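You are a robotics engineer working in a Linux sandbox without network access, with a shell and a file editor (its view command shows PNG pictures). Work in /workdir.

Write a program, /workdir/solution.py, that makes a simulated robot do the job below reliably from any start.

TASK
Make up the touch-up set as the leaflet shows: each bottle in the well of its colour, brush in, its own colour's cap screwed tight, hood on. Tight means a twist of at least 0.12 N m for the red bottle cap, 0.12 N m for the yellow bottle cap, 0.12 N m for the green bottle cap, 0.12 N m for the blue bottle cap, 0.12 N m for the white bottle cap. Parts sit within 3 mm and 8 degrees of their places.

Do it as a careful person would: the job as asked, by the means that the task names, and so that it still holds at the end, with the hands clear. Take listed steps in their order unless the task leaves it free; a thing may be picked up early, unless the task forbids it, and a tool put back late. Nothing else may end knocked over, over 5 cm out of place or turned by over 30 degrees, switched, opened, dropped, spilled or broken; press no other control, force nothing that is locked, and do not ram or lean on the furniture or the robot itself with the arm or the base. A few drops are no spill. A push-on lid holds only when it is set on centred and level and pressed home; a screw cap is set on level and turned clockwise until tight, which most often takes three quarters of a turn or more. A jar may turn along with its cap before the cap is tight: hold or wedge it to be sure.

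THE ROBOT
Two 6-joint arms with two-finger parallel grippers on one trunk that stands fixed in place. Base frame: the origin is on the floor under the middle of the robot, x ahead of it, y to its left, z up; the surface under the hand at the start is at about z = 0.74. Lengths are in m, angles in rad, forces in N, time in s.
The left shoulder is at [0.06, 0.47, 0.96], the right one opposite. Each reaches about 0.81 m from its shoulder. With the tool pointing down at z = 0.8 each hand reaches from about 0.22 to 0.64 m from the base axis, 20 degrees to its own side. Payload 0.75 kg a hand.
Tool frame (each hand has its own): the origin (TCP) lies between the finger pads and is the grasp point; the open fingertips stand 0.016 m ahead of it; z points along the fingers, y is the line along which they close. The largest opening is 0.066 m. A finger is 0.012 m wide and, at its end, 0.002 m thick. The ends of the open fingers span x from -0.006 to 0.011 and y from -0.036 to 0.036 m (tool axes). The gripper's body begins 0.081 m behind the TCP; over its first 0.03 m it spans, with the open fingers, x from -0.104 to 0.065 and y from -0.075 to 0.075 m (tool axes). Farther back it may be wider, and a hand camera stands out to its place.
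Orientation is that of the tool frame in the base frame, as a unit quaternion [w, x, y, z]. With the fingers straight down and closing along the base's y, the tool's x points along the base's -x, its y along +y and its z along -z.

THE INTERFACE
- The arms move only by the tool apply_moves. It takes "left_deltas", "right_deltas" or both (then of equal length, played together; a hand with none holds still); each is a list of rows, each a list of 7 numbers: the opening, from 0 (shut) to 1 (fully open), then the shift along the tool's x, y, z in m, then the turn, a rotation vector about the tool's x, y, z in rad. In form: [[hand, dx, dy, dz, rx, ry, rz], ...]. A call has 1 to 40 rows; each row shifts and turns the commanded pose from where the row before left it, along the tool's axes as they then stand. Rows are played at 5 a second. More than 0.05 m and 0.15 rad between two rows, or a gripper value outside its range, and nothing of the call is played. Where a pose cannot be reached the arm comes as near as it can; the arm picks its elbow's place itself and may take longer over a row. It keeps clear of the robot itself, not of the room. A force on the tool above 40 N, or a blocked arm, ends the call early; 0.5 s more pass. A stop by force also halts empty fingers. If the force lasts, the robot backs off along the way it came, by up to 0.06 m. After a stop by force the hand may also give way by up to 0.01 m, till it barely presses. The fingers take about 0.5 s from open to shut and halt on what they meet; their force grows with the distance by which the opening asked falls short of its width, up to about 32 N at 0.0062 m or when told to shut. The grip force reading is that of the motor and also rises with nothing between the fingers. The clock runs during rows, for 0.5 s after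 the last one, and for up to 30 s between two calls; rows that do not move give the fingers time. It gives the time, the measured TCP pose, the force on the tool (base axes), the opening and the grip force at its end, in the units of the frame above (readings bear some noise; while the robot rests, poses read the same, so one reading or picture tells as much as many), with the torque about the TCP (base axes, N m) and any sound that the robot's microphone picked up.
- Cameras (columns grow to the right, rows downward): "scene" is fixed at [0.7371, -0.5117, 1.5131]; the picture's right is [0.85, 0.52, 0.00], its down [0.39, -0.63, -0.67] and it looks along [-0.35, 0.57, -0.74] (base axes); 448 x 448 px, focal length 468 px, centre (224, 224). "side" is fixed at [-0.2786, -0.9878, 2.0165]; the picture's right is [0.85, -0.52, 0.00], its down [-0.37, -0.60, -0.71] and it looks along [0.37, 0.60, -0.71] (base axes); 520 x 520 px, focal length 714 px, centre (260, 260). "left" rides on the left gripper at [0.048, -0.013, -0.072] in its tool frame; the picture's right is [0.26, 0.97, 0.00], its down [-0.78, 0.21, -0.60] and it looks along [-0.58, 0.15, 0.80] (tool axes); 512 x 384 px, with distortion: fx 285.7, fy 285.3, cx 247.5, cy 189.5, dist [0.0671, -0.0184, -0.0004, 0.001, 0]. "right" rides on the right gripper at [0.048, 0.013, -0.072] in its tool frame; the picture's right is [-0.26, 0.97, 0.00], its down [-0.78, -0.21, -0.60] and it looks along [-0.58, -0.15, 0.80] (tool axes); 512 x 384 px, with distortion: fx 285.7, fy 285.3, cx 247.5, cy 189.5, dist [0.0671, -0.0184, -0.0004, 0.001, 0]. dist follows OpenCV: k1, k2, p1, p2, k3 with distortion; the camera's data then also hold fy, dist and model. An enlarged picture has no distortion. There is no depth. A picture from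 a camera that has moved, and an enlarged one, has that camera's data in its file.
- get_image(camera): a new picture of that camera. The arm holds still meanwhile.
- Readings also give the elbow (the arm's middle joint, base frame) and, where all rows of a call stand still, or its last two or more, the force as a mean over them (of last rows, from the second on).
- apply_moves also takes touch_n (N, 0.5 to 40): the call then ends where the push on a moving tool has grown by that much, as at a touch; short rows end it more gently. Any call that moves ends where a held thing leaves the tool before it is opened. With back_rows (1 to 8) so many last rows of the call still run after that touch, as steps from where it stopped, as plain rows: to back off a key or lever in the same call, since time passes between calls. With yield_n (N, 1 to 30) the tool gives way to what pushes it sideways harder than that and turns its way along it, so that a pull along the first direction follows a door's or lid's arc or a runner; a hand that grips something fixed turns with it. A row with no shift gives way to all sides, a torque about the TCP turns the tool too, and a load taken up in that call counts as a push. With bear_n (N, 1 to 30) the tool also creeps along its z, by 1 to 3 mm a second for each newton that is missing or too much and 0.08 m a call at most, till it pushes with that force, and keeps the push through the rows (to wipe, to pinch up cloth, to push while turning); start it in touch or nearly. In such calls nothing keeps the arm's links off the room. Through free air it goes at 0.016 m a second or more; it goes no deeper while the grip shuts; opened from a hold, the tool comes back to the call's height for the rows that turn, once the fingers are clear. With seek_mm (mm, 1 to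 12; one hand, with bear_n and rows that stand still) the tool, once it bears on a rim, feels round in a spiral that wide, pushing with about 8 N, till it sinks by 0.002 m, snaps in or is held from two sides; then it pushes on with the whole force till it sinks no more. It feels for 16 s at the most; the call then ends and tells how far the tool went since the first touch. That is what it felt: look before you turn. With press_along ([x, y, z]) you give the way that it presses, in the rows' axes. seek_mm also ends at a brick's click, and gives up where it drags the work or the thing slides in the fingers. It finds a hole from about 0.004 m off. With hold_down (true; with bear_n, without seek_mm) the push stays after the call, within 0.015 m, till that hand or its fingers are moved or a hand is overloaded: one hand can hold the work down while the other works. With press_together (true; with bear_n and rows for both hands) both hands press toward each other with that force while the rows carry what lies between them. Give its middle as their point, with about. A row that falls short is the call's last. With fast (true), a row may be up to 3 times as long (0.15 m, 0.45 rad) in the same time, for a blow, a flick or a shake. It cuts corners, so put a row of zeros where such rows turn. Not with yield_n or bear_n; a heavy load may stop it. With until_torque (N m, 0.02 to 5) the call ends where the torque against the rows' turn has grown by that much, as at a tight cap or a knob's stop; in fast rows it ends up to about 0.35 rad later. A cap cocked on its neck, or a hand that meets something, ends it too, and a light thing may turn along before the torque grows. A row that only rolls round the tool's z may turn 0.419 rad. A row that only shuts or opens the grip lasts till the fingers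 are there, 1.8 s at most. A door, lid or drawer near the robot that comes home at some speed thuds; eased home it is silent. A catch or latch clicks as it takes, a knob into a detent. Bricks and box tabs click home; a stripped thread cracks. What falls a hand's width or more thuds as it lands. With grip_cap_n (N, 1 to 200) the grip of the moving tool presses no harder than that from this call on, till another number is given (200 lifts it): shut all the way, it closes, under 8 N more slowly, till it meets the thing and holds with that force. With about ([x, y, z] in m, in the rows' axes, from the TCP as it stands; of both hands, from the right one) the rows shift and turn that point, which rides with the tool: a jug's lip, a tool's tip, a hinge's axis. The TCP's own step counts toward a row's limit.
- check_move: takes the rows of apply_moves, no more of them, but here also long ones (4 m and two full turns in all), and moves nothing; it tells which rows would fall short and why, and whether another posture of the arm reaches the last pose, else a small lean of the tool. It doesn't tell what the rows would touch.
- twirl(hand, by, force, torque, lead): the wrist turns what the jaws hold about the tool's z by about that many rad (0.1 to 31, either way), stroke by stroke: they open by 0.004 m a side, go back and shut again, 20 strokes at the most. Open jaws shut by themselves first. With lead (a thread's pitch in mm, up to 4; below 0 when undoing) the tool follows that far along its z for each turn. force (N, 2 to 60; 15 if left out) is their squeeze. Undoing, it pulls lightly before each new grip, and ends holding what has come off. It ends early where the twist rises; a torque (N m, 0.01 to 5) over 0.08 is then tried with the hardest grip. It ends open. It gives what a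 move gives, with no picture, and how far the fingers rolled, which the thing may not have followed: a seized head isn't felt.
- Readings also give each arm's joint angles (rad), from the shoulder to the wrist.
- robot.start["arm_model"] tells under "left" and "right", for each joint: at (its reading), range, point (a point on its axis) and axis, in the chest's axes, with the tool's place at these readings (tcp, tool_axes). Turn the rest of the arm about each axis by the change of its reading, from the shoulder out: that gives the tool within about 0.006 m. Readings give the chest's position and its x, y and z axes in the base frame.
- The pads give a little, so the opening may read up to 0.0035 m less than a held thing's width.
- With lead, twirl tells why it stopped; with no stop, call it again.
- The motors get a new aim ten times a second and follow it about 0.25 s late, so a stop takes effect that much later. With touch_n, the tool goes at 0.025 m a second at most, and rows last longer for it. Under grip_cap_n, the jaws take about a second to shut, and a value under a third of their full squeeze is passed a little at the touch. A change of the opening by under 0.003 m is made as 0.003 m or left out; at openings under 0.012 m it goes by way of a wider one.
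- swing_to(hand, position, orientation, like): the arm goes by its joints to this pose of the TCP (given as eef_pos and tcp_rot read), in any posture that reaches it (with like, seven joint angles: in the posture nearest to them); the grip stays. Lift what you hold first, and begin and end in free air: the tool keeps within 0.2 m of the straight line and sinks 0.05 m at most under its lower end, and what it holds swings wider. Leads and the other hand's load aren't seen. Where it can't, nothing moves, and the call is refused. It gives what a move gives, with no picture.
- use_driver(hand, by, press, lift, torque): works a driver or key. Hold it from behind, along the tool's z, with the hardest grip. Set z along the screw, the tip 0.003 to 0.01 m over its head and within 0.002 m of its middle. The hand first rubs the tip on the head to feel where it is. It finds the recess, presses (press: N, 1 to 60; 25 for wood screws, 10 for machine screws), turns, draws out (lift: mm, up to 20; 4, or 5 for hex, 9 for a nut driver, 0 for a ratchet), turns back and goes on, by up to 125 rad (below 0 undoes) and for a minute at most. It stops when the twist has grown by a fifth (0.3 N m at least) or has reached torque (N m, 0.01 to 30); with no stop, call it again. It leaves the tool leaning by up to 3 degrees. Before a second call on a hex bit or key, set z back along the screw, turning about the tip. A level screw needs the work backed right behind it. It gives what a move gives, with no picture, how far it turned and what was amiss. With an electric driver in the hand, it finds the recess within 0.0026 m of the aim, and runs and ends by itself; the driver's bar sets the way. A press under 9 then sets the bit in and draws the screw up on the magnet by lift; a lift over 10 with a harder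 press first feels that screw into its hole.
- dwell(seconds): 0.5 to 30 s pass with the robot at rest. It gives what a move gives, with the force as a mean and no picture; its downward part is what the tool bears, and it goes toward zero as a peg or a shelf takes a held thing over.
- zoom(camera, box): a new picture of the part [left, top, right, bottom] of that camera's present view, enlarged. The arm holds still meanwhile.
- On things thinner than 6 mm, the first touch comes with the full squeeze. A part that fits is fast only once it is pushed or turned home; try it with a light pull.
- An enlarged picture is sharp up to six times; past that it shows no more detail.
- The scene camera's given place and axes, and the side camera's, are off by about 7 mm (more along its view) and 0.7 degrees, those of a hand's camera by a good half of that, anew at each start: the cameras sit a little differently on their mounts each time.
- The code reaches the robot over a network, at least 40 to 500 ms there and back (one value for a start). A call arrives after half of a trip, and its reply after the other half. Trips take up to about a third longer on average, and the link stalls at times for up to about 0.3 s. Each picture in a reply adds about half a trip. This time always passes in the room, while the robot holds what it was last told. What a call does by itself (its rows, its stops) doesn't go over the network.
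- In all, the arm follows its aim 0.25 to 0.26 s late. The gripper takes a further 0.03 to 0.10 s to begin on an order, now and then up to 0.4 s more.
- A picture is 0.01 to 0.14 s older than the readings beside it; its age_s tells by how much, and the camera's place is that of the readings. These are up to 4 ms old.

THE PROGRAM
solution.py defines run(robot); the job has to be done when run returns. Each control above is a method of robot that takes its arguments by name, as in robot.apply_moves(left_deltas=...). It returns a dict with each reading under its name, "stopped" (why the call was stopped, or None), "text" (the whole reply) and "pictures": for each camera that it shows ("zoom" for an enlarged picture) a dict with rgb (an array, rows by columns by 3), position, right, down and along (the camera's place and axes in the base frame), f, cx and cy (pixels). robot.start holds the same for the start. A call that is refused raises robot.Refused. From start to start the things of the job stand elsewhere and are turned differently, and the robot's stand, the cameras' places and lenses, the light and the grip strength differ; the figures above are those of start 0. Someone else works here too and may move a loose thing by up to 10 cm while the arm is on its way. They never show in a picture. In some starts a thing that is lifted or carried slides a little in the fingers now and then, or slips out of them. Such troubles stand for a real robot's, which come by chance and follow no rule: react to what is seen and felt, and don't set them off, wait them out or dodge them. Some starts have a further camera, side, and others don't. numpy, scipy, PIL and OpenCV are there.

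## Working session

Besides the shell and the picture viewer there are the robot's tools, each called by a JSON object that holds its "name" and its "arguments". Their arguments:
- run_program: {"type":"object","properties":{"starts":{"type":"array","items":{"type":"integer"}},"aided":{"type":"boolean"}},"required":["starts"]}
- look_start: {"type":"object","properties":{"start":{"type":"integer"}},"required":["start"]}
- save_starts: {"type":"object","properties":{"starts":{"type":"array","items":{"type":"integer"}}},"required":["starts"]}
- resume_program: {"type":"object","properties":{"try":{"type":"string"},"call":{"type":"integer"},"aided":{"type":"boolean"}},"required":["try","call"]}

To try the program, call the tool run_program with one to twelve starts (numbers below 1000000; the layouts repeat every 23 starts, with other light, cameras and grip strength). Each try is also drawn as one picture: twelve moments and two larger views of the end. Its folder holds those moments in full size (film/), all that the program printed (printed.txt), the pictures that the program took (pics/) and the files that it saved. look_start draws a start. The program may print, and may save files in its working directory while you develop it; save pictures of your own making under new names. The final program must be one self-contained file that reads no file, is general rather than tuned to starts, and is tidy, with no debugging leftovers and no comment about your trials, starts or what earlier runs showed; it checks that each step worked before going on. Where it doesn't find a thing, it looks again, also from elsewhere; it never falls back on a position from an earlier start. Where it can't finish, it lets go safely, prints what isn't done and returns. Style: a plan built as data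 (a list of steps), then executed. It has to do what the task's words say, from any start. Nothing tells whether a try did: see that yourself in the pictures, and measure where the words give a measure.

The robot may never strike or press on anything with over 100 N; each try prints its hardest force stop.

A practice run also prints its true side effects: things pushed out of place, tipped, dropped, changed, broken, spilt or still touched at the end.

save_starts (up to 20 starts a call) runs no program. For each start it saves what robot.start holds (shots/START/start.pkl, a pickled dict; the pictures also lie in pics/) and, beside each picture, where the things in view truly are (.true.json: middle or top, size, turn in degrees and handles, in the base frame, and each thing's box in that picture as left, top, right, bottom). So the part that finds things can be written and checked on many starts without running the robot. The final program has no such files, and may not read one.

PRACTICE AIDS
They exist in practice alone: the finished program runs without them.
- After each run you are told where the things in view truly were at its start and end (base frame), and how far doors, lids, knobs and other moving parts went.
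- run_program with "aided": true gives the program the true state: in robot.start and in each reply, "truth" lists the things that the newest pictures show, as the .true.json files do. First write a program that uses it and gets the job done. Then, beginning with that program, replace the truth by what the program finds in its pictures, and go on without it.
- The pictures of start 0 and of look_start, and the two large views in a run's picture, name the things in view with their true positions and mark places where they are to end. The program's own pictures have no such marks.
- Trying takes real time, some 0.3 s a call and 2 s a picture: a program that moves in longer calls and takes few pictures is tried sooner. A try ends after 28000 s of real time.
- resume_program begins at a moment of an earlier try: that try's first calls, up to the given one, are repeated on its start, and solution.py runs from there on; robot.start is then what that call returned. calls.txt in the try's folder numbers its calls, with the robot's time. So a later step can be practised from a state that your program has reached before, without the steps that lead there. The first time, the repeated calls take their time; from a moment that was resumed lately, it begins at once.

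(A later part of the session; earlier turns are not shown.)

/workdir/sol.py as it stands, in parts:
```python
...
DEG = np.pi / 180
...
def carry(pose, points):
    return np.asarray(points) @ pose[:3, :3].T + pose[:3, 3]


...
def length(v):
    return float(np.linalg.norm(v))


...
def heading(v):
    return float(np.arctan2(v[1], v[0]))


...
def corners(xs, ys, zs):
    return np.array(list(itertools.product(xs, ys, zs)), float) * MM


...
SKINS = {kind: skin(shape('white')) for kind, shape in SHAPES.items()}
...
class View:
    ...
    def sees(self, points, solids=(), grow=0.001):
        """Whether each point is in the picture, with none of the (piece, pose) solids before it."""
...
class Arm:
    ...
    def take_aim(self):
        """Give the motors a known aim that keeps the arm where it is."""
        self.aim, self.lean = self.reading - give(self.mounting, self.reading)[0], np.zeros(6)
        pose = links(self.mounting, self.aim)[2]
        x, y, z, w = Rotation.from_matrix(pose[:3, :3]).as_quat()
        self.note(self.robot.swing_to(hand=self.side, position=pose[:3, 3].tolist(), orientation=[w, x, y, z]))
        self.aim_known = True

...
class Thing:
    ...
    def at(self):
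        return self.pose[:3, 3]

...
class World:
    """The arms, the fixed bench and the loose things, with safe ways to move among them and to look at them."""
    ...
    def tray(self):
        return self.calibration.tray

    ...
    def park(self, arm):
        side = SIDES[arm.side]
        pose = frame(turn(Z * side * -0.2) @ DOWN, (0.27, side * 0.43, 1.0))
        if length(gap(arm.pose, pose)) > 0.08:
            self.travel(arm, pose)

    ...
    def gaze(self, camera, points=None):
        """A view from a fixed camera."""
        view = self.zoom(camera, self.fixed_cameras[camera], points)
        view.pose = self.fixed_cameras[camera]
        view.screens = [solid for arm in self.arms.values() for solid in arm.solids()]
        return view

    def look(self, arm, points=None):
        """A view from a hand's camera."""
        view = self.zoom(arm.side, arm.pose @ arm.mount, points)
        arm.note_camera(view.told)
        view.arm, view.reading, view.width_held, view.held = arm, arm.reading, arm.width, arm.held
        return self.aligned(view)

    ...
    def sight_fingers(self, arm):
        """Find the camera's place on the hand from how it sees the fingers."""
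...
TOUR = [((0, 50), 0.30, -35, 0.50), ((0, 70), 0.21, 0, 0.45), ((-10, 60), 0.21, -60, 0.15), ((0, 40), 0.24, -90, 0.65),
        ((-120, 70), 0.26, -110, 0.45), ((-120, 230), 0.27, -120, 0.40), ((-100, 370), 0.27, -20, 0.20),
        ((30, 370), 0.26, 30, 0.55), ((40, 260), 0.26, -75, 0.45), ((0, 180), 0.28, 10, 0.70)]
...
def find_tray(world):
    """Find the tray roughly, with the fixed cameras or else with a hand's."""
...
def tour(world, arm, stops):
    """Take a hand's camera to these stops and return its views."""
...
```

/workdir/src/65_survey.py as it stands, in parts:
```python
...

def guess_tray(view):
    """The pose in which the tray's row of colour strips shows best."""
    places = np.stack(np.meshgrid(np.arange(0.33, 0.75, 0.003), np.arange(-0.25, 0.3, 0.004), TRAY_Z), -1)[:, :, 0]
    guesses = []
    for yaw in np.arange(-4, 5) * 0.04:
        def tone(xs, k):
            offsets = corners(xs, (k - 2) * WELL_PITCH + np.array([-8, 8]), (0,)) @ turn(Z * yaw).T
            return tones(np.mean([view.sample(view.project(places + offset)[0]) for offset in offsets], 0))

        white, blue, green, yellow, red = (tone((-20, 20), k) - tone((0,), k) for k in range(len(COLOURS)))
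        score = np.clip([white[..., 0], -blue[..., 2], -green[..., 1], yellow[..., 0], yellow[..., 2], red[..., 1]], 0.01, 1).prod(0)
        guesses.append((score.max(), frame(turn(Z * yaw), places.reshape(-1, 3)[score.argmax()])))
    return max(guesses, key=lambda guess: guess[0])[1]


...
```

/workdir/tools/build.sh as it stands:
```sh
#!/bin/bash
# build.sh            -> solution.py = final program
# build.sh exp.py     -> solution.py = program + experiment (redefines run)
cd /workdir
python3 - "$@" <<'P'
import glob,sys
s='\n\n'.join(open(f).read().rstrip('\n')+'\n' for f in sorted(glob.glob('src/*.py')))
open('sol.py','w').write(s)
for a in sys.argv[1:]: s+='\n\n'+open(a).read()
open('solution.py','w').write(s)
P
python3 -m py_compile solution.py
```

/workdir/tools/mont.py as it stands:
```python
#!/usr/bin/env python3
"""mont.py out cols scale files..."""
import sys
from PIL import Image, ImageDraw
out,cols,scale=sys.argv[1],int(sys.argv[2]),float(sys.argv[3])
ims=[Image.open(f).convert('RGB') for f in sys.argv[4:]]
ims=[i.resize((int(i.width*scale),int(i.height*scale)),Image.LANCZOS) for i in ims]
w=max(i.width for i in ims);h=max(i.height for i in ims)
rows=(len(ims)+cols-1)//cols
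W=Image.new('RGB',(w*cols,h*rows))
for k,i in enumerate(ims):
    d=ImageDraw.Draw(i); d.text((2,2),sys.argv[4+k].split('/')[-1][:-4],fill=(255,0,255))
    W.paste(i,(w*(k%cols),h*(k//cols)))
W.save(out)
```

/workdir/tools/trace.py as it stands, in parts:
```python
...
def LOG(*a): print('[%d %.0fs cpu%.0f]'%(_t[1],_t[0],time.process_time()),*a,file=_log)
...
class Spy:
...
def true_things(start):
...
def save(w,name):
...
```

View /tmp/m.png

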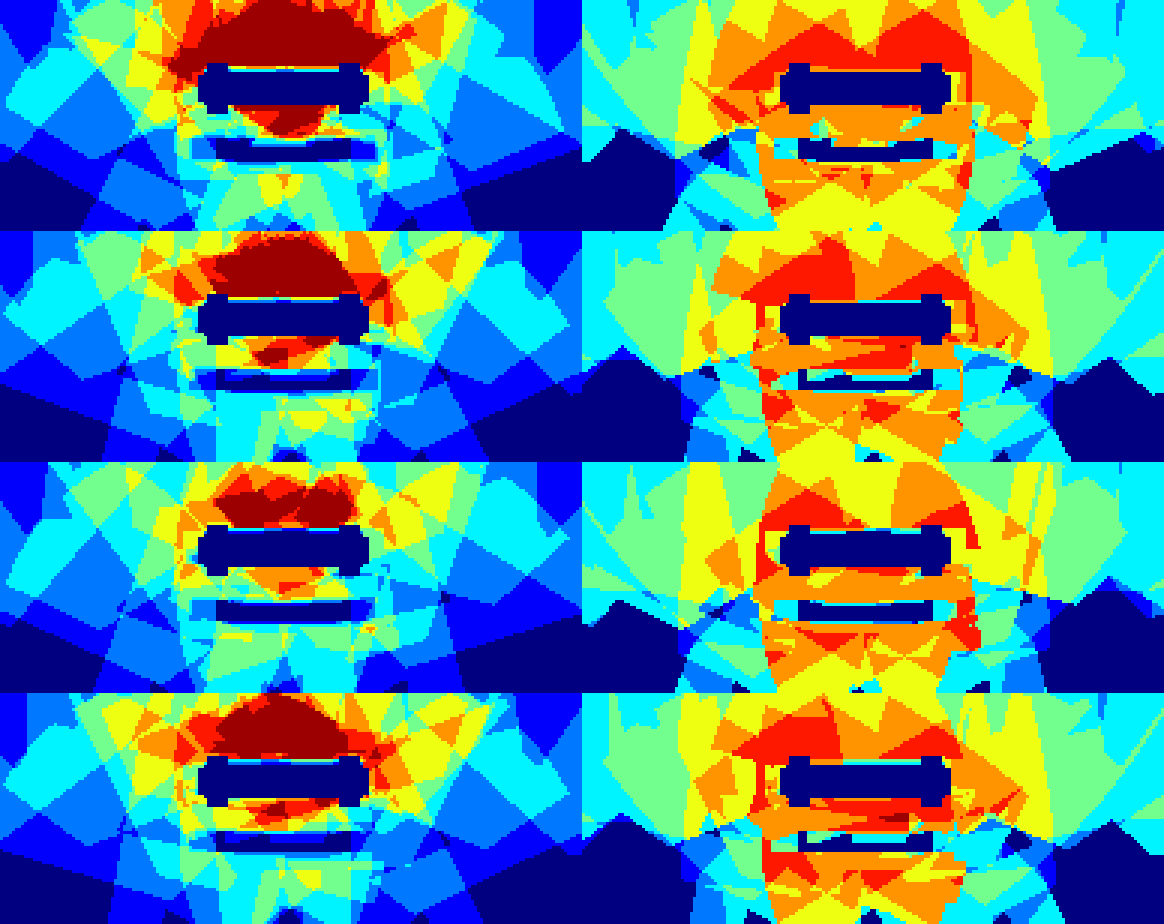

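```bash
cd /workdir; python3 - <<'P'
s=open('src/65_survey.py').read()
old=s[s.index("TOUR = "):s.index("\n\n\ndef guess_tray")]
new='''TOUR = [((0, 50), 0.30, -35, 0.50), ((0, 70), 0.23, 0, 0.45), ((-10, 70), 0.22, -60, 0.15), ((0, 40), 0.26, -90, 0.65),
        ((-130, 170), 0.28, -110, 0.45), ((-170, 390), 0.28, -90, 0.25), ((-180, 280), 0.30, 0, 0.15),
        ((-90, 380), 0.26, 20, 0.50), ((30, 400), 0.28, -60, 0.25), ((-40, 200), 0.28, 0, 0.60)]'''
s=s.replace(old,new)
open('src/65_survey.py','w').write(s)
P
tools/build.sh; python3 /tmp/c2.py
```

```text
0 left ['0.10', '0.13', '0.12', '0.11', '0.10', '0.05', '0.09', '0.16', '0.13', '0.17']
0 right ['0.12', '0.13', '0.20', '0.20', '0.09', '0.07', '0.08', '0.23', '0.14', '0.19']
3 left ['0.08', '0.10', '0.13', '0.19', '0.11', '0.06', '0.13', '0.16', '0.11', '0.19']
3 right ['0.17', '0.30', '0.44', '0.23', '0.13', '0.08', '0.07', '0.19', '0.13', '0.17']
6 left ['0.09', '0.14', '0.44', '0.18', '0.13', '0.06', '0.09', '0.15', '0.16', '0.13']
6 right ['0.08', '0.30', '0.41', '0.28', '0.11', '0.08', '0.08', '0.19', '0.22', '0.15']
5 left ['0.11', '0.09', '0.13', '0.16', '0.10', '0.06', '0.12', '0.17', '0.11', '0.20']
5 right ['0.26', '0.32', '-', '0.29', '0.11', '0.08', '0.07', '0.18', '0.13', '0.19']
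```

View /tmp/m.png

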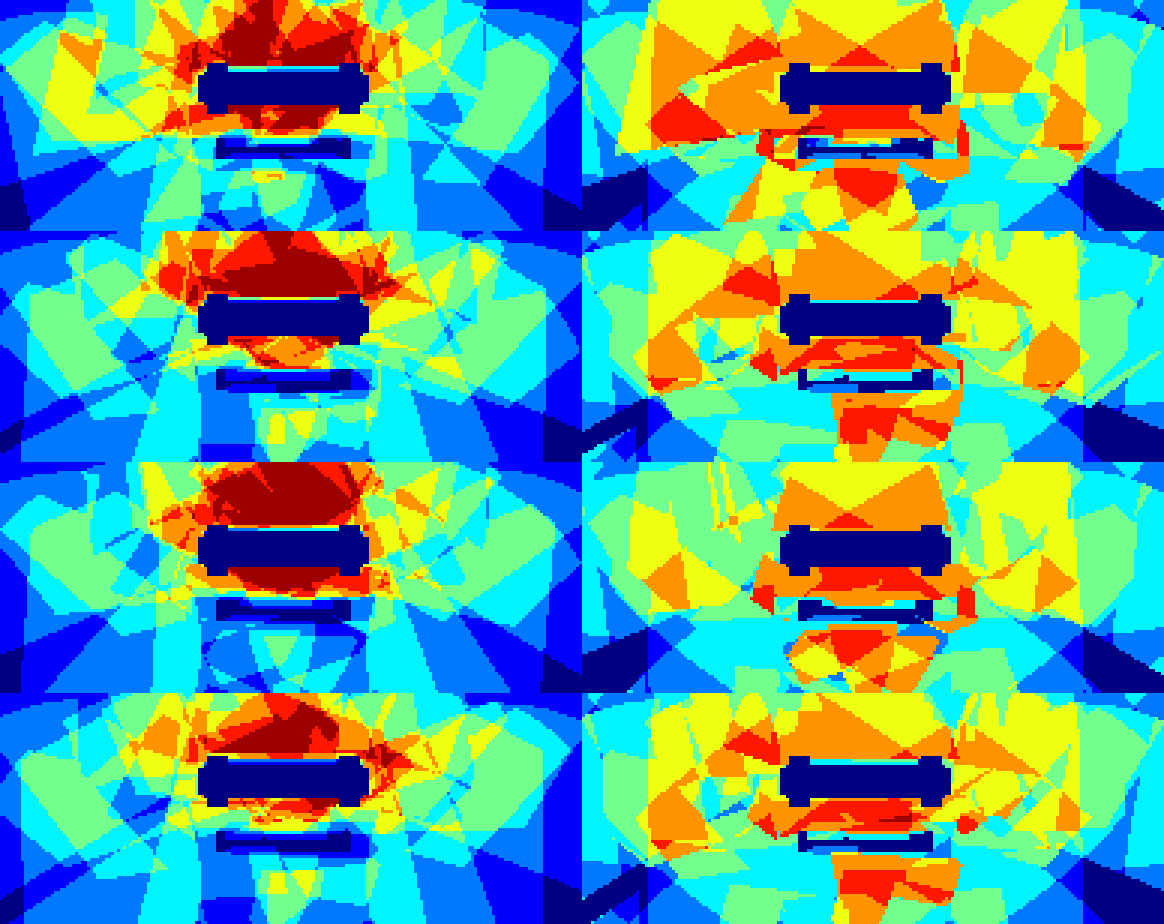

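```bash
cd /workdir; cat >> tools/trace.py <<'P'
def pack(v):
    d=dict(v.__dict__); d['rgb']=np.clip(v.rgb,0,255).round().astype(np.uint8); d['screens']=None
    if 'arm' in d: d['arm']=v.arm.side; d['held']=None
    return d
P
cat > /tmp/e7.py <<'P'
def run(robot):
    robot=Spy(robot); w=World(robot); rec=dict(hand=[],fixed=[],zooms=[],start=robot.start)
    try:
        for arm in w.arms.values():
            arm.take_aim(); w.park(arm); w.sight_fingers(arm)
        rec['park']={s:a.reading for s,a in w.arms.items()}
        find_tray(w); LOG('tray guess',w.tray[:3,3]); rec['guess']=w.tray
        for cam in w.fixed_cameras:
            rec['fixed'].append((cam,pack(w.gaze(cam,carry(w.tray,corners((-130,40),(-140,140),(0,)))))))
            for ys in ((-460,-130),(-170,170),(130,490)):
                rec['fixed'].append((cam,pack(w.gaze(cam,carry(w.tray,corners((-220,130),ys,(-30,)))))))
        bottles=[t for t in true_things({'truth':_truth['all']}) if t.kind=='bottle']
        for cam in w.fixed_cameras:
            for b in bottles: rec['zooms'].append((cam,b.colour,pack(w.gaze(cam,carry(b.pose,SKINS['bottle']*1.6)))))
        for arm in w.arms.values():
            for stop in TOUR:
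                for v in tour(w,arm,[stop]):
                    rec['hand'].append(pack(v))
                    for b in bottles:
                        if b.colour=='white' and v.sees(b.at[None]).all() and length(b.at-v.eye)<.4: rec['zooms'].append((arm.side,b.colour,pack(w.look(arm,carry(b.pose,SKINS['bottle']*1.6)))))
        w.park(arm)
    except Trouble as e: LOG('TROUBLE',e); print('TROUBLE',e)
    rec['truth']=_truth['all']; rec['errors']={s:a.errors for s,a in w.arms.items()}; rec['tray']=w.tray
    pickle.dump(rec,open('rec.pkl','wb')); save(w,'toured'); LOG('tray',w.tray[:3,3],heading(w.tray[:3,0])/DEG)
P
tools/build.sh tools/trace.py /tmp/e7.py; df -h /workdir | tail -1; du -sh runs
```

```text
/dev/vda        252G  3.7G   78G   5% /
799M	runs
```

{"name": "run_program", "arguments": {"starts": [100,101,102,103,104,105,106,107,108,109,110,111], "aided": true}}

```text
start 100: the program ran to its end; ended at 113 s after 77 calls; force stops 0; side effects: none; picture: runs/020_start100/film.png
truly, at the start (base frame, m): red touch-up bottle middle [0.297, 0.302, 0.78], turned 160.0 degrees; brush insert middle [0.341, 0.096, 0.76], turned 25.0 degrees; yellow touch-up bottle middle [0.54, 0.305, 0.78], turned 170.0 degrees; brush insert middle [0.359, 0.25, 0.76], turned -177.0 degrees; green touch-up bottle middle [0.578, 0.198, 0.78], turned 163.0 degrees; brush insert middle [0.357, -0.236, 0.76], turned 27.0 degrees; blue touch-up bottle middle [0.333, 0.015, 0.78], turned 72.0 degrees; brush insert middle [0.342, -0.167, 0.76], turned 130.0 degrees; white touch-up bottle middle [0.496, 0.453, 0.755], turned -101.0 degrees; brush insert middle [0.394, -0.227, 0.76], turned -66.0 degrees; clear hood middle [0.57, 0.03, 0.801], turned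 -90.0 degrees; red bottle cap middle [0.579, -0.138, 0.765], turned 49.0 degrees; yellow bottle cap middle [0.448, -0.315, 0.765], turned 157.0 degrees; green bottle cap middle [0.57, -0.273, 0.765], turned 32.0 degrees; blue bottle cap middle [0.33, -0.063, 0.765], turned 160.0 degrees; white bottle cap middle [0.511, -0.307, 0.765], turned 59.0 degrees
truly, at the end (base frame, m): red touch-up bottle middle [0.297, 0.302, 0.78], turned 160.0 degrees; brush insert middle [0.341, 0.096, 0.76], turned 25.0 degrees; yellow touch-up bottle middle [0.54, 0.305, 0.78], turned 170.0 degrees; brush insert middle [0.359, 0.25, 0.76], turned -177.0 degrees; green touch-up bottle middle [0.578, 0.198, 0.78], turned 163.0 degrees; brush insert middle [0.357, -0.236, 0.76], turned 27.0 degrees; blue touch-up bottle middle [0.333, 0.015, 0.78], turned 72.0 degrees; brush insert middle [0.342, -0.167, 0.76], turned 130.0 degrees; white touch-up bottle middle [0.496, 0.453, 0.755], turned -101.0 degrees; brush insert middle [0.394, -0.227, 0.76], turned -66.0 degrees; clear hood middle [0.57, 0.03, 0.801], turned -90.0 degrees; red bottle cap middle [0.579, -0.138, 0.765], turned 49.0 degrees; yellow bottle cap middle [0.448, -0.315, 0.765], turned 157.0 degrees; green bottle cap middle [0.57, -0.273, 0.765], turned 32.0 degrees; blue bottle cap middle [0.33, -0.063, 0.765], turned 160.0 degrees; white bottle cap middle [0.511, -0.307, 0.765], turned 59.0 degrees

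start 101: the program ran to its end; ended at 109 s after 76 calls; force stops 0; side effects: none; picture: runs/020_start101/film.png
truly, at the start (base frame, m): red touch-up bottle middle [0.519, 0.298, 0.78], turned -37.0 degrees; brush insert middle [0.326, -0.037, 0.76], turned -68.0 degrees; yellow touch-up bottle middle [0.323, 0.447, 0.755], turned -74.0 degrees; brush insert middle [0.542, -0.171, 0.76], turned 9.0 degrees; green touch-up bottle middle [0.296, 0.313, 0.78], turned -175.0 degrees; brush insert middle [0.573, 0.198, 0.76], turned -111.0 degrees; blue touch-up bottle middle [0.33, 0.083, 0.78], turned -116.0 degrees; brush insert middle [0.31, 0.266, 0.76], turned 19.0 degrees; white touch-up bottle middle [0.438, 0.209, 0.78], turned 76.0 degrees; brush insert middle [0.337, 0.173, 0.76], turned -44.0 degrees; clear hood middle [0.57, 0.03, 0.801], turned -90.0 degrees; red bottle cap middle [0.341, -0.206, 0.765], turned 109.0 degrees; yellow bottle cap middle [0.552, -0.257, 0.765], turned 55.0 degrees; green bottle cap middle [0.428, -0.23, 0.765], turned -34.0 degrees; blue bottle cap middle [0.527, -0.211, 0.765], turned -166.0 degrees; white bottle cap middle [0.417, -0.119, 0.765], turned 112.0 degrees
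truly, at the end (base frame, m): red touch-up bottle middle [0.519, 0.298, 0.78], turned -37.0 degrees; brush insert middle [0.326, -0.037, 0.76], turned -68.0 degrees; yellow touch-up bottle middle [0.323, 0.447, 0.755], turned -74.0 degrees; brush insert middle [0.542, -0.171, 0.76], turned 9.0 degrees; green touch-up bottle middle [0.296, 0.313, 0.78], turned -175.0 degrees; brush insert middle [0.573, 0.198, 0.76], turned -111.0 degrees; blue touch-up bottle middle [0.33, 0.083, 0.78], turned -116.0 degrees; brush insert middle [0.31, 0.266, 0.76], turned 19.0 degrees; white touch-up bottle middle [0.438, 0.209, 0.78], turned 76.0 degrees; brush insert middle [0.337, 0.173, 0.76], turned -44.0 degrees; clear hood middle [0.57, 0.03, 0.801], turned -90.0 degrees; red bottle cap middle [0.341, -0.206, 0.765], turned 109.0 degrees; yellow bottle cap middle [0.552, -0.257, 0.765], turned 55.0 degrees; green bottle cap middle [0.428, -0.23, 0.765], turned -34.0 degrees; blue bottle cap middle [0.527, -0.211, 0.765], turned -166.0 degrees; white bottle cap middle [0.417, -0.119, 0.765], turned 112.0 degrees

start 102: the program ran to its end; ended at 121 s after 78 calls; force stops 0; side effects: none; picture: runs/020_start102/film.png
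truly, at the start (base frame, m): red touch-up bottle middle [0.292, 0.109, 0.78], turned -14.0 degrees; brush insert middle [0.36, -0.208, 0.76], turned -165.0 degrees; yellow touch-up bottle middle [0.321, 0.162, 0.78], turned -117.0 degrees; brush insert middle [0.393, 0.285, 0.76], turned 132.0 degrees; green touch-up bottle middle [0.306, 0.309, 0.78], turned -75.0 degrees; brush insert middle [0.459, -0.243, 0.76], turned -35.0 degrees; blue touch-up bottle middle [0.395, 0.358, 0.78], turned 118.0 degrees; brush insert middle [0.316, 0.237, 0.76], turned -95.0 degrees; white touch-up bottle middle [0.422, 0.136, 0.78], turned 80.0 degrees; brush insert middle [0.559, 0.209, 0.76], turned 29.0 degrees; clear hood middle [0.57, 0.03, 0.801], turned -90.0 degrees; red bottle cap middle [0.395, -0.158, 0.765], turned 1.0 degrees; yellow bottle cap middle [0.45, -0.284, 0.765], turned 101.0 degrees; green bottle cap middle [0.336, 0.029, 0.765], turned -136.0 degrees; blue bottle cap middle [0.323, -0.278, 0.765], turned -180.0 degrees; white bottle cap middle [0.53, -0.206, 0.765], turned -77.0 degrees
truly, at the end (base frame, m): red touch-up bottle middle [0.292, 0.109, 0.78], turned -14.0 degrees; brush insert middle [0.36, -0.208, 0.76], turned -165.0 degrees; yellow touch-up bottle middle [0.321, 0.162, 0.78], turned -117.0 degrees; brush insert middle [0.393, 0.285, 0.76], turned 132.0 degrees; green touch-up bottle middle [0.306, 0.309, 0.78], turned -75.0 degrees; brush insert middle [0.459, -0.243, 0.76], turned -35.0 degrees; blue touch-up bottle middle [0.395, 0.358, 0.78], turned 118.0 degrees; brush insert middle [0.316, 0.237, 0.76], turned -95.0 degrees; white touch-up bottle middle [0.422, 0.136, 0.78], turned 80.0 degrees; brush insert middle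 [0.559, 0.209, 0.76], turned 29.0 degrees; clear hood middle [0.57, 0.03, 0.801], turned -90.0 degrees; red bottle cap middle [0.395, -0.158, 0.765], turned 1.0 degrees; yellow bottle cap middle [0.45, -0.284, 0.765], turned 101.0 degrees; green bottle cap middle [0.336, 0.029, 0.765], turned -136.0 degrees; blue bottle cap middle [0.323, -0.278, 0.765], turned -180.0 degrees; white bottle cap middle [0.53, -0.206, 0.765], turned -77.0 degrees

start 103: the program ran to its end; ended at 95 s after 76 calls; force stops 0; side effects: none; picture: runs/020_start103/film.png
truly, at the start (base frame, m): red touch-up bottle middle [0.519, 0.224, 0.78], turned -41.0 degrees; brush insert middle [0.323, 0.414, 0.767], turned -165.0 degrees; yellow touch-up bottle middle [0.465, 0.22, 0.78], turned 10.0 degrees; brush insert middle [0.523, 0.331, 0.76], turned -155.0 degrees; green touch-up bottle middle [0.541, 0.378, 0.78], turned -128.0 degrees; brush insert middle [0.427, 0.361, 0.76], turned -95.0 degrees; blue touch-up bottle middle [0.417, 0.008, 0.78], turned -100.0 degrees; brush insert middle [0.318, -0.199, 0.76], turned -73.0 degrees; white touch-up bottle middle [0.467, 0.265, 0.78], turned -91.0 degrees; brush insert middle [0.308, 0.254, 0.76], turned 24.0 degrees; clear hood middle [0.57, 0.03, 0.801], turned -90.0 degrees; red bottle cap middle [0.533, -0.313, 0.765], turned 71.0 degrees; yellow bottle cap middle [0.56, -0.138, 0.765], turned -50.0 degrees; green bottle cap middle [0.579, -0.227, 0.765], turned -62.0 degrees; blue bottle cap middle [0.415, -0.315, 0.765], turned -76.0 degrees; white bottle cap middle [0.351, 0.033, 0.765], turned -141.0 degrees
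truly, at the end (base frame, m): red touch-up bottle middle [0.519, 0.224, 0.78], turned -41.0 degrees; brush insert middle [0.323, 0.414, 0.767], turned -165.0 degrees; yellow touch-up bottle middle [0.465, 0.22, 0.78], turned 10.0 degrees; brush insert middle [0.523, 0.331, 0.76], turned -155.0 degrees; green touch-up bottle middle [0.541, 0.378, 0.78], turned -128.0 degrees; brush insert middle [0.427, 0.361, 0.76], turned -95.0 degrees; blue touch-up bottle middle [0.417, 0.008, 0.78], turned -100.0 degrees; brush insert middle [0.318, -0.199, 0.76], turned -73.0 degrees; white touch-up bottle middle [0.467, 0.265, 0.78], turned -91.0 degrees; brush insert middle [0.308, 0.254, 0.76], turned 24.0 degrees; clear hood middle [0.57, 0.03, 0.801], turned -90.0 degrees; red bottle cap middle [0.533, -0.313, 0.765], turned 71.0 degrees; yellow bottle cap middle [0.56, -0.138, 0.765], turned -50.0 degrees; green bottle cap middle [0.579, -0.227, 0.765], turned -62.0 degrees; blue bottle cap middle [0.415, -0.315, 0.765], turned -76.0 degrees; white bottle cap middle [0.351, 0.033, 0.765], turned -141.0 degrees

start 104: the program ran to its end; ended at 87 s after 75 calls; force stops 0; side effects: none; picture: runs/020_start104/film.png
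truly, at the start (base frame, m): red touch-up bottle middle [0.294, 0.139, 0.78], turned 94.0 degrees; brush insert middle [0.424, -0.093, 0.76], turned -141.0 degrees; yellow touch-up bottle middle [0.518, 0.334, 0.78], turned 105.0 degrees; brush insert middle [0.558, 0.265, 0.76], turned 174.0 degrees; green touch-up bottle middle [0.462, 0.293, 0.78], turned 40.0 degrees; brush insert middle [0.344, 0.216, 0.76], turned -172.0 degrees; blue touch-up bottle middle [0.386, 0.201, 0.78], turned -1.0 degrees; brush insert middle [0.293, 0.306, 0.76], turned 156.0 degrees; white touch-up bottle middle [0.34, 0.324, 0.78], turned 46.0 degrees; brush insert middle [0.52, -0.304, 0.76], turned 167.0 degrees; clear hood middle [0.57, 0.03, 0.801], turned -90.0 degrees; red bottle cap middle [0.314, -0.013, 0.765], turned -74.0 degrees; yellow bottle cap middle [0.304, 0.044, 0.765], turned 149.0 degrees; green bottle cap middle [0.326, -0.304, 0.765], turned -107.0 degrees; blue bottle cap middle [0.298, -0.159, 0.765], turned -157.0 degrees; white bottle cap middle [0.38, -0.362, 0.753], turned -179.0 degrees
truly, at the end (base frame, m): red touch-up bottle middle [0.294, 0.139, 0.78], turned 94.0 degrees; brush insert middle [0.424, -0.093, 0.76], turned -141.0 degrees; yellow touch-up bottle middle [0.518, 0.334, 0.78], turned 105.0 degrees; brush insert middle [0.558, 0.265, 0.76], turned 174.0 degrees; green touch-up bottle middle [0.462, 0.293, 0.78], turned 40.0 degrees; brush insert middle [0.344, 0.216, 0.76], turned -172.0 degrees; blue touch-up bottle middle [0.386, 0.201, 0.78], turned -1.0 degrees; brush insert middle [0.293, 0.306, 0.76], turned 156.0 degrees; white touch-up bottle middle [0.34, 0.324, 0.78], turned 46.0 degrees; brush insert middle [0.52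, -0.304, 0.76], turned 167.0 degrees; clear hood middle [0.57, 0.03, 0.801], turned -90.0 degrees; red bottle cap middle [0.314, -0.013, 0.765], turned -74.0 degrees; yellow bottle cap middle [0.304, 0.044, 0.765], turned 149.0 degrees; green bottle cap middle [0.326, -0.304, 0.765], turned -107.0 degrees; blue bottle cap middle [0.298, -0.159, 0.765], turned -157.0 degrees; white bottle cap middle [0.38, -0.362, 0.753], turned -179.0 degrees

start 105: the program ran to its end; ended at 101 s after 76 calls; force stops 0; side effects: none; picture: runs/020_start105/film.png
truly, at the start (base frame, m): red touch-up bottle middle [0.295, 0.092, 0.78], turned -169.0 degrees; brush insert middle [0.296, -0.102, 0.76], turned 94.0 degrees; yellow touch-up bottle middle [0.413, 0.386, 0.78], turned -56.0 degrees; brush insert middle [0.291, 0.261, 0.76], turned 131.0 degrees; green touch-up bottle middle [0.583, 0.303, 0.78], turned -154.0 degrees; brush insert middle [0.311, 0.038, 0.76], turned 27.0 degrees; blue touch-up bottle middle [0.348, 0.334, 0.78], turned -112.0 degrees; brush insert middle [0.39, -0.106, 0.76], turned -23.0 degrees; white touch-up bottle middle [0.478, 0.293, 0.78], turned 81.0 degrees; brush insert middle [0.353, 0.002, 0.76], turned 86.0 degrees; clear hood middle [0.57, 0.03, 0.801], turned -90.0 degrees; red bottle cap middle [0.514, -0.286, 0.765], turned 171.0 degrees; yellow bottle cap middle [0.427, -0.351, 0.753], turned -5.0 degrees; green bottle cap middle [0.331, -0.223, 0.765], turned 52.0 degrees; blue bottle cap middle [0.563, -0.26, 0.765], turned 10.0 degrees; white bottle cap middle [0.42, 0.155, 0.765], turned -61.0 degrees
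truly, at the end (base frame, m): red touch-up bottle middle [0.295, 0.092, 0.78], turned -169.0 degrees; brush insert middle [0.296, -0.102, 0.76], turned 94.0 degrees; yellow touch-up bottle middle [0.413, 0.386, 0.78], turned -56.0 degrees; brush insert middle [0.291, 0.261, 0.76], turned 131.0 degrees; green touch-up bottle middle [0.583, 0.303, 0.78], turned -154.0 degrees; brush insert middle [0.311, 0.038, 0.76], turned 27.0 degrees; blue touch-up bottle middle [0.348, 0.334, 0.78], turned -112.0 degrees; brush insert middle [0.39, -0.106, 0.76], turned -23.0 degrees; white touch-up bottle middle [0.478, 0.293, 0.78], turned 81.0 degrees; brush insert middle [0.353, 0.002, 0.76], turned 86.0 degrees; clear hood middle [0.57, 0.03, 0.801], turned -90.0 degrees; red bottle cap middle [0.514, -0.286, 0.765], turned 171.0 degrees; yellow bottle cap middle [0.427, -0.351, 0.753], turned -5.0 degrees; green bottle cap middle [0.331, -0.223, 0.765], turned 52.0 degrees; blue bottle cap middle [0.563, -0.26, 0.765], turned 10.0 degrees; white bottle cap middle [0.42, 0.155, 0.765], turned -61.0 degrees

start 106: the program ran to its end; ended at 86 s after 76 calls; force stops 0; side effects: none; picture: runs/020_start106/film.png
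truly, at the start (base frame, m): red touch-up bottle middle [0.361, 0.207, 0.78], turned 154.0 degrees; brush insert middle [0.424, -0.107, 0.76], turned 47.0 degrees; yellow touch-up bottle middle [0.567, 0.246, 0.78], turned 45.0 degrees; brush insert middle [0.354, -0.25, 0.76], turned -163.0 degrees; green touch-up bottle middle [0.317, 0.294, 0.78], turned -157.0 degrees; brush insert middle [0.345, -0.184, 0.76], turned 142.0 degrees; blue touch-up bottle middle [0.482, 0.255, 0.78], turned -104.0 degrees; brush insert middle [0.306, -0.23, 0.76], turned 157.0 degrees; white touch-up bottle middle [0.352, 0.123, 0.78], turned 78.0 degrees; brush insert middle [0.408, 0.172, 0.76], turned -107.0 degrees; clear hood middle [0.57, 0.03, 0.801], turned -90.0 degrees; red bottle cap middle [0.494, -0.314, 0.765], turned 96.0 degrees; yellow bottle cap middle [0.416, -0.359, 0.753], turned 178.0 degrees; green bottle cap middle [0.349, -0.129, 0.765], turned -52.0 degrees; blue bottle cap middle [0.3, -0.009, 0.765], turned 105.0 degrees; white bottle cap middle [0.311, 0.045, 0.765], turned -81.0 degrees
truly, at the end (base frame, m): red touch-up bottle middle [0.361, 0.207, 0.78], turned 154.0 degrees; brush insert middle [0.424, -0.107, 0.76], turned 47.0 degrees; yellow touch-up bottle middle [0.567, 0.246, 0.78], turned 45.0 degrees; brush insert middle [0.354, -0.25, 0.76], turned -163.0 degrees; green touch-up bottle middle [0.317, 0.294, 0.78], turned -157.0 degrees; brush insert middle [0.345, -0.184, 0.76], turned 142.0 degrees; blue touch-up bottle middle [0.482, 0.255, 0.78], turned -104.0 degrees; brush insert middle [0.306, -0.23, 0.76], turned 157.0 degrees; white touch-up bottle middle [0.352, 0.123, 0.78], turned 78.0 degrees; brush insert middle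 [0.408, 0.172, 0.76], turned -107.0 degrees; clear hood middle [0.57, 0.03, 0.801], turned -90.0 degrees; red bottle cap middle [0.494, -0.314, 0.765], turned 96.0 degrees; yellow bottle cap middle [0.416, -0.359, 0.753], turned 178.0 degrees; green bottle cap middle [0.349, -0.129, 0.765], turned -52.0 degrees; blue bottle cap middle [0.3, -0.009, 0.765], turned 105.0 degrees; white bottle cap middle [0.311, 0.045, 0.765], turned -81.0 degrees

start 107: the program ran to its end; ended at 108 s after 74 calls; force stops 0; side effects: none; picture: runs/020_start107/film.png
truly, at the start (base frame, m): red touch-up bottle middle [0.38, 0.388, 0.78], turned -65.0 degrees; brush insert middle [0.35, 0.284, 0.76], turned 88.0 degrees; yellow touch-up bottle middle [0.403, 0.336, 0.78], turned -83.0 degrees; brush insert middle [0.637, 0.288, 0.76], turned 161.0 degrees; green touch-up bottle middle [0.603, 0.346, 0.78], turned -96.0 degrees; brush insert middle [0.467, -0.034, 0.76], turned -152.0 degrees; blue touch-up bottle middle [0.611, 0.465, 0.78], turned 135.0 degrees; brush insert middle [0.525, -0.044, 0.76], turned 40.0 degrees; white touch-up bottle middle [0.47, 0.263, 0.78], turned -1.0 degrees; brush insert middle [0.356, -0.193, 0.76], turned -81.0 degrees; clear hood middle [0.545, -0.204, 0.801], turned 179.0 degrees; red bottle cap middle [0.538, -0.12, 0.765], turned -179.0 degrees; yellow bottle cap middle [0.59, -0.136, 0.765], turned 150.0 degrees; green bottle cap middle [0.45, -0.103, 0.765], turned 141.0 degrees; blue bottle cap middle [0.575, -0.077, 0.765], turned 145.0 degrees; white bottle cap middle [0.351, -0.152, 0.765], turned -112.0 degrees
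truly, at the end (base frame, m): red touch-up bottle middle [0.38, 0.388, 0.78], turned -65.0 degrees; brush insert middle [0.35, 0.284, 0.76], turned 88.0 degrees; yellow touch-up bottle middle [0.403, 0.336, 0.78], turned -83.0 degrees; brush insert middle [0.637, 0.288, 0.76], turned 161.0 degrees; green touch-up bottle middle [0.603, 0.346, 0.78], turned -96.0 degrees; brush insert middle [0.467, -0.034, 0.76], turned -152.0 degrees; blue touch-up bottle middle [0.611, 0.465, 0.78], turned 135.0 degrees; brush insert middle [0.525, -0.044, 0.76], turned 40.0 degrees; white touch-up bottle middle [0.47, 0.263, 0.78], turned -1.0 degrees; brush insert middle [0.356, -0.193, 0.76], turned -81.0 degrees; clear hood middle [0.545, -0.204, 0.801], turned 179.0 degrees; red bottle cap middle [0.538, -0.12, 0.765], turned -179.0 degrees; yellow bottle cap middle [0.59, -0.136, 0.765], turned 150.0 degrees; green bottle cap middle [0.45, -0.103, 0.765], turned 141.0 degrees; blue bottle cap middle [0.575, -0.077, 0.765], turned 145.0 degrees; white bottle cap middle [0.351, -0.152, 0.765], turned -112.0 degrees

start 108: the program ran to its end; ended at 85 s after 74 calls; force stops 0; side effects: none; picture: runs/020_start108/film.png
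truly, at the start (base frame, m): red touch-up bottle middle [0.501, 0.376, 0.78], turned 119.0 degrees; brush insert middle [0.436, -0.182, 0.76], turned 18.0 degrees; yellow touch-up bottle middle [0.376, 0.323, 0.78], turned -70.0 degrees; brush insert middle [0.309, 0.323, 0.76], turned -58.0 degrees; green touch-up bottle middle [0.476, 0.272, 0.78], turned 77.0 degrees; brush insert middle [0.363, -0.083, 0.76], turned 32.0 degrees; blue touch-up bottle middle [0.348, 0.115, 0.78], turned -90.0 degrees; brush insert middle [0.43, -0.295, 0.76], turned 167.0 degrees; white touch-up bottle middle [0.303, 0.175, 0.78], turned 141.0 degrees; brush insert middle [0.568, -0.126, 0.76], turned -102.0 degrees; clear hood middle [0.57, 0.03, 0.801], turned -90.0 degrees; red bottle cap middle [0.467, -0.239, 0.765], turned 40.0 degrees; yellow bottle cap middle [0.553, -0.282, 0.765], turned 79.0 degrees; green bottle cap middle [0.33, 0.02, 0.765], turned 1.0 degrees; blue bottle cap middle [0.339, -0.283, 0.765], turned 112.0 degrees; white bottle cap middle [0.322, -0.171, 0.765], turned -162.0 degrees
truly, at the end (base frame, m): red touch-up bottle middle [0.501, 0.376, 0.78], turned 119.0 degrees; brush insert middle [0.436, -0.182, 0.76], turned 18.0 degrees; yellow touch-up bottle middle [0.376, 0.323, 0.78], turned -70.0 degrees; brush insert middle [0.309, 0.323, 0.76], turned -58.0 degrees; green touch-up bottle middle [0.476, 0.272, 0.78], turned 77.0 degrees; brush insert middle [0.363, -0.083, 0.76], turned 32.0 degrees; blue touch-up bottle middle [0.348, 0.115, 0.78], turned -90.0 degrees; brush insert middle [0.43, -0.295, 0.76], turned 167.0 degrees; white touch-up bottle middle [0.303, 0.175, 0.78], turned 141.0 degrees; brush insert middle [0.568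, -0.126, 0.76], turned -102.0 degrees; clear hood middle [0.57, 0.03, 0.801], turned -90.0 degrees; red bottle cap middle [0.467, -0.239, 0.765], turned 40.0 degrees; yellow bottle cap middle [0.553, -0.282, 0.765], turned 79.0 degrees; green bottle cap middle [0.33, 0.02, 0.765], turned 1.0 degrees; blue bottle cap middle [0.339, -0.283, 0.765], turned 112.0 degrees; white bottle cap middle [0.322, -0.171, 0.765], turned -162.0 degrees

start 109: the program ran to its end; ended at 86 s after 77 calls; force stops 0; side effects: none; picture: runs/020_start109/film.png
truly, at the start (base frame, m): red touch-up bottle middle [0.334, 0.033, 0.78], turned 26.0 degrees; brush insert middle [0.353, 0.155, 0.76], turned 14.0 degrees; yellow touch-up bottle middle [0.439, 0.443, 0.755], turned 169.0 degrees; brush insert middle [0.43, -0.145, 0.76], turned 113.0 degrees; green touch-up bottle middle [0.466, 0.34, 0.78], turned 169.0 degrees; brush insert middle [0.516, 0.297, 0.76], turned 11.0 degrees; blue touch-up bottle middle [0.537, 0.238, 0.78], turned 37.0 degrees; brush insert middle [0.345, -0.013, 0.76], turned -113.0 degrees; white touch-up bottle middle [0.402, 0.162, 0.78], turned -108.0 degrees; brush insert middle [0.287, 0.24, 0.755], turned -63.0 degrees; clear hood middle [0.57, 0.03, 0.801], turned -90.0 degrees; red bottle cap middle [0.334, -0.142, 0.765], turned 45.0 degrees; yellow bottle cap middle [0.297, -0.059, 0.765], turned 41.0 degrees; green bottle cap middle [0.367, -0.298, 0.765], turned 175.0 degrees; blue bottle cap middle [0.403, -0.233, 0.765], turned 21.0 degrees; white bottle cap middle [0.528, -0.215, 0.765], turned -172.0 degrees
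truly, at the end (base frame, m): red touch-up bottle middle [0.334, 0.033, 0.78], turned 26.0 degrees; brush insert middle [0.353, 0.155, 0.76], turned 14.0 degrees; yellow touch-up bottle middle [0.439, 0.443, 0.755], turned 169.0 degrees; brush insert middle [0.43, -0.145, 0.76], turned 113.0 degrees; green touch-up bottle middle [0.466, 0.34, 0.78], turned 169.0 degrees; brush insert middle [0.516, 0.297, 0.76], turned 11.0 degrees; blue touch-up bottle middle [0.537, 0.238, 0.78], turned 37.0 degrees; brush insert middle [0.345, -0.013, 0.76], turned -113.0 degrees; white touch-up bottle middle [0.402, 0.162, 0.78], turned -108.0 degrees; brush insert middle [0.287, 0.24, 0.755], turned -63.0 degrees; clear hood middle [0.57, 0.03, 0.801], turned -90.0 degrees; red bottle cap middle [0.334, -0.142, 0.765], turned 45.0 degrees; yellow bottle cap middle [0.297, -0.059, 0.765], turned 41.0 degrees; green bottle cap middle [0.367, -0.298, 0.765], turned 175.0 degrees; blue bottle cap middle [0.403, -0.233, 0.765], turned 21.0 degrees; white bottle cap middle [0.528, -0.215, 0.765], turned -172.0 degrees

start 110: the program ran to its end; ended at 83 s after 75 calls; force stops 0; side effects: none; picture: runs/020_start110/film.png
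truly, at the start (base frame, m): red touch-up bottle middle [0.355, 0.191, 0.78], turned -169.0 degrees; brush insert middle [0.369, 0.261, 0.76], turned -35.0 degrees; yellow touch-up bottle middle [0.307, 0.26, 0.78], turned 165.0 degrees; brush insert middle [0.304, 0.095, 0.76], turned 57.0 degrees; green touch-up bottle middle [0.347, 0.001, 0.78], turned 99.0 degrees; brush insert middle [0.502, -0.177, 0.76], turned -109.0 degrees; blue touch-up bottle middle [0.527, 0.371, 0.78], turned 172.0 degrees; brush insert middle [0.579, 0.218, 0.76], turned 99.0 degrees; white touch-up bottle middle [0.512, 0.299, 0.78], turned 70.0 degrees; brush insert middle [0.56, -0.217, 0.76], turned -131.0 degrees; clear hood middle [0.57, 0.03, 0.801], turned -90.0 degrees; red bottle cap middle [0.378, -0.137, 0.765], turned -7.0 degrees; yellow bottle cap middle [0.421, -0.254, 0.765], turned -90.0 degrees; green bottle cap middle [0.409, -0.325, 0.765], turned 75.0 degrees; blue bottle cap middle [0.555, -0.311, 0.765], turned 114.0 degrees; white bottle cap middle [0.469, -0.32, 0.765], turned -178.0 degrees
truly, at the end (base frame, m): red touch-up bottle middle [0.355, 0.191, 0.78], turned -169.0 degrees; brush insert middle [0.369, 0.261, 0.76], turned -35.0 degrees; yellow touch-up bottle middle [0.307, 0.26, 0.78], turned 165.0 degrees; brush insert middle [0.304, 0.095, 0.76], turned 57.0 degrees; green touch-up bottle middle [0.347, 0.001, 0.78], turned 99.0 degrees; brush insert middle [0.502, -0.177, 0.76], turned -109.0 degrees; blue touch-up bottle middle [0.527, 0.371, 0.78], turned 172.0 degrees; brush insert middle [0.579, 0.218, 0.76], turned 99.0 degrees; white touch-up bottle middle [0.512, 0.299, 0.78], turned 70.0 degrees; brush insert middle [0.56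, -0.217, 0.76], turned -131.0 degrees; clear hood middle [0.57, 0.03, 0.801], turned -90.0 degrees; red bottle cap middle [0.378, -0.137, 0.765], turned -7.0 degrees; yellow bottle cap middle [0.421, -0.254, 0.765], turned -90.0 degrees; green bottle cap middle [0.409, -0.325, 0.765], turned 75.0 degrees; blue bottle cap middle [0.555, -0.311, 0.765], turned 114.0 degrees; white bottle cap middle [0.469, -0.32, 0.765], turned -178.0 degrees

start 111: the program ran to its end; ended at 88 s after 78 calls; force stops 0; side effects: none; picture: runs/020_start111/film.png
truly, at the start (base frame, m): red touch-up bottle middle [0.536, 0.231, 0.78], turned -73.0 degrees; brush insert middle [0.471, 0.251, 0.76], turned 162.0 degrees; yellow touch-up bottle middle [0.519, 0.442, 0.755], turned 89.0 degrees; brush insert middle [0.355, -0.013, 0.76], turned 89.0 degrees; green touch-up bottle middle [0.318, 0.192, 0.78], turned 13.0 degrees; brush insert middle [0.342, 0.137, 0.76], turned -107.0 degrees; blue touch-up bottle middle [0.393, 0.369, 0.78], turned 141.0 degrees; brush insert middle [0.369, -0.133, 0.76], turned 44.0 degrees; white touch-up bottle middle [0.447, 0.375, 0.78], turned -147.0 degrees; brush insert middle [0.431, -0.027, 0.76], turned -159.0 degrees; clear hood middle [0.555, 0.057, 0.801], turned 90.0 degrees; red bottle cap middle [0.559, -0.228, 0.765], turned -147.0 degrees; yellow bottle cap middle [0.551, -0.18, 0.765], turned 142.0 degrees; green bottle cap middle [0.324, -0.089, 0.765], turned 49.0 degrees; blue bottle cap middle [0.352, -0.313, 0.765], turned -108.0 degrees; white bottle cap middle [0.336, -0.255, 0.765], turned -141.0 degrees
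truly, at the end (base frame, m): red touch-up bottle middle [0.536, 0.231, 0.78], turned -73.0 degrees; brush insert middle [0.471, 0.251, 0.76], turned 162.0 degrees; yellow touch-up bottle middle [0.519, 0.442, 0.755], turned 89.0 degrees; brush insert middle [0.355, -0.013, 0.76], turned 89.0 degrees; green touch-up bottle middle [0.318, 0.192, 0.78], turned 13.0 degrees; brush insert middle [0.342, 0.137, 0.76], turned -107.0 degrees; blue touch-up bottle middle [0.393, 0.369, 0.78], turned 141.0 degrees; brush insert middle [0.369, -0.133, 0.76], turned 44.0 degrees; white touch-up bottle middle [0.447, 0.375, 0.78], turned -147.0 degrees; brush insert middle [0.431, -0.027, 0.76], turned -159.0 degrees; clear hood middle [0.555, 0.057, 0.801], turned 90.0 degrees; red bottle cap middle [0.559, -0.228, 0.765], turned -147.0 degrees; yellow bottle cap middle [0.551, -0.18, 0.765], turned 142.0 degrees; green bottle cap middle [0.324, -0.089, 0.765], turned 49.0 degrees; blue bottle cap middle [0.352, -0.313, 0.765], turned -108.0 degrees; white bottle cap middle [0.336, -0.255, 0.765], turned -141.0 degrees
```

```bash
cd /workdir
for s in 100 101 102 103 104 105 106 107 108 109 110 111; do echo -n "$s: "; grep -h "pic" runs/020_start$s/log.txt | awk '{printf "%s ", ($6=="find")?"F"$8:(($6=="fingers")?"f"$7:$7"/"$8)}'; tail -1 runs/020_start$s/log.txt; done; python3 tools/mont.py /tmp/m.png 5 0.62 runs/020_start101/tr/00{06,07,08,09,10,11,12,13,14,15,16,17,18,19,20,21,22,23,24,25}.jpg
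```

```text
100: f0.78 f0.80 f0.77 f0.86 F0.92 0.87/122 0.87/161 0.90/106 0.83/95 0.84/72 0.83/100 1.00/29 0.00/0 0.79/120 0.92/68 0.85/115 0.89/111 0.68/114 0.82/114 0.88/63 0.83/116 0.93/14 0.00/0 0.00/0 0.89/71 [77 113s cpu4] tray [0.4861 0.0317 0.782 ] 0.0121731770313675
101: f0.78 f0.87 f0.82 f0.88 F0.89 0.88/107 0.88/144 0.91/117 0.81/93 0.83/56 0.78/86 0.99/30 0.00/0 0.76/129 0.94/63 0.88/103 0.88/112 0.74/101 0.81/114 0.89/55 0.85/117 0.86/13 0.00/0 0.00/0 0.87/59 [76 109s cpu5] tray [0.4838 0.0325 0.782 ] 0.530487883416325
102: f0.82 f0.89 f0.82 f0.94 F0.84 0.80/107 0.82/147 0.89/98 0.81/94 0.82/66 0.79/99 0.93/32 0.00/0 0.75/99 0.84/58 0.63/98 0.58/114 0.57/101 0.56/119 0.69/57 0.82/117 0.43/13 0.00/0 0.00/0 0.64/54 [78 121s cpu5] tray [0.4873 0.0296 0.782 ] -0.11282395289643704
103: f0.70 f0.74 f0.82 f0.86 F0.85 0.58/113 0.81/142 0.88/93 0.76/100 0.78/79 0.78/105 0.98/32 0.00/0 0.75/63 0.91/67 0.91/102 0.89/111 0.79/102 0.82/111 0.89/61 0.84/115 1.00/12 0.00/0 0.00/0 0.85/57 [76 95s cpu4] tray [0.4806 0.0293 0.782 ] -0.21727893130571468
104: f0.79 f0.85 f0.83 f0.89 F0.82 0.90/112 0.85/169 0.90/95 0.81/100 0.83/61 0.83/101 0.99/38 0.00/0 0.78/63 0.92/70 0.89/100 0.90/112 0.70/100 0.84/113 0.91/57 0.84/117 1.00/16 0.00/0 0.00/0 0.88/69 [75 87s cpu4] tray [0.4902 0.0246 0.782 ] -0.6854978600803895
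105: f0.74 f0.90 f0.84 f0.86 F0.81 0.84/110 0.83/148 0.90/118 0.80/118 0.89/46 0.80/84 0.95/23 0.00/0 0.78/129 0.93/65 0.62/107 0.57/109 0.57/102 0.84/123 0.85/61 0.82/116 0.92/12 0.00/0 0.00/0 0.84/64 [76 100s cpu5] tray [0.4766 0.0305 0.782 ] -0.11455147032108315
106: f0.80 f0.86 f0.83 f0.85 F0.88 0.89/115 0.84/169 0.88/98 0.78/114 0.87/61 0.80/98 0.99/31 0.00/0 0.80/63 0.90/78 0.87/103 0.84/110 0.74/101 0.80/112 0.89/63 0.86/113 0.93/15 0.00/0 0.00/0 0.88/57 [76 86s cpu5] tray [0.4815 0.031  0.782 ] -0.07915734082882446
107: f0.82 f0.84 f0.81 f0.89 F0.89 0.85/136 0.90/129 0.90/87 0.82/99 0.86/65 0.74/71 0.91/47 0.00/0 0.00/0 0.93/74 0.90/97 0.91/165 0.96/88 0.88/65 0.82/98 1.00/9 0.00/0 0.85/23 0.90/78 [74 108s cpu4] tray [0.5356 0.123  0.782 ] -0.5633541883000035
108: f0.82 f0.86 f0.81 f0.94 F0.92 0.84/112 0.83/159 0.89/115 0.77/114 0.84/51 0.78/78 0.99/29 0.00/0 0.74/129 0.88/70 0.88/115 0.87/111 0.68/103 0.82/108 0.88/56 0.85/116 0.92/13 0.00/0 0.86/24 0.87/65 [74 85s cpu5] tray [0.4861 0.0313 0.782 ] 0.12321519832171092
109: f0.83 f0.88 f0.81 f0.87 F0.86 0.82/100 0.81/134 0.90/96 0.84/96 0.80/63 0.78/103 0.98/30 0.00/0 0.80/76 0.88/54 0.85/98 0.86/111 0.79/105 0.88/115 0.86/59 0.81/116 0.92/12 0.00/0 0.00/0 0.88/70 [77 86s cpu5] tray [0.4844 0.029  0.782 ] -0.14127642537613483
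110: f0.80 f0.87 f0.82 f0.88 F0.89 0.89/96 0.86/136 0.91/105 0.81/96 0.85/56 0.79/93 1.00/30 0.00/0 0.74/114 0.95/51 0.91/107 0.87/106 0.75/103 0.81/114 0.89/54 0.83/116 0.92/12 0.00/0 0.00/0 0.89/55 [75 83s cpu5] tray [0.4811 0.0308 0.782 ] 0.2741614997873937
111: f0.84 f0.92 f0.85 f0.90 F0.00 F0.86 0.84/101 0.84/137 0.92/117 0.86/96 0.82/54 0.77/95 0.99/31 0.00/0 0.79/129 0.94/53 0.60/94 0.86/105 0.71/104 0.84/111 0.89/54 0.80/116 0.92/13 0.00/0 0.00/0 0.86/55 [78 88s cpu6] tray [0.4913 0.0307 0.782 ] 0.05162893511411294
```

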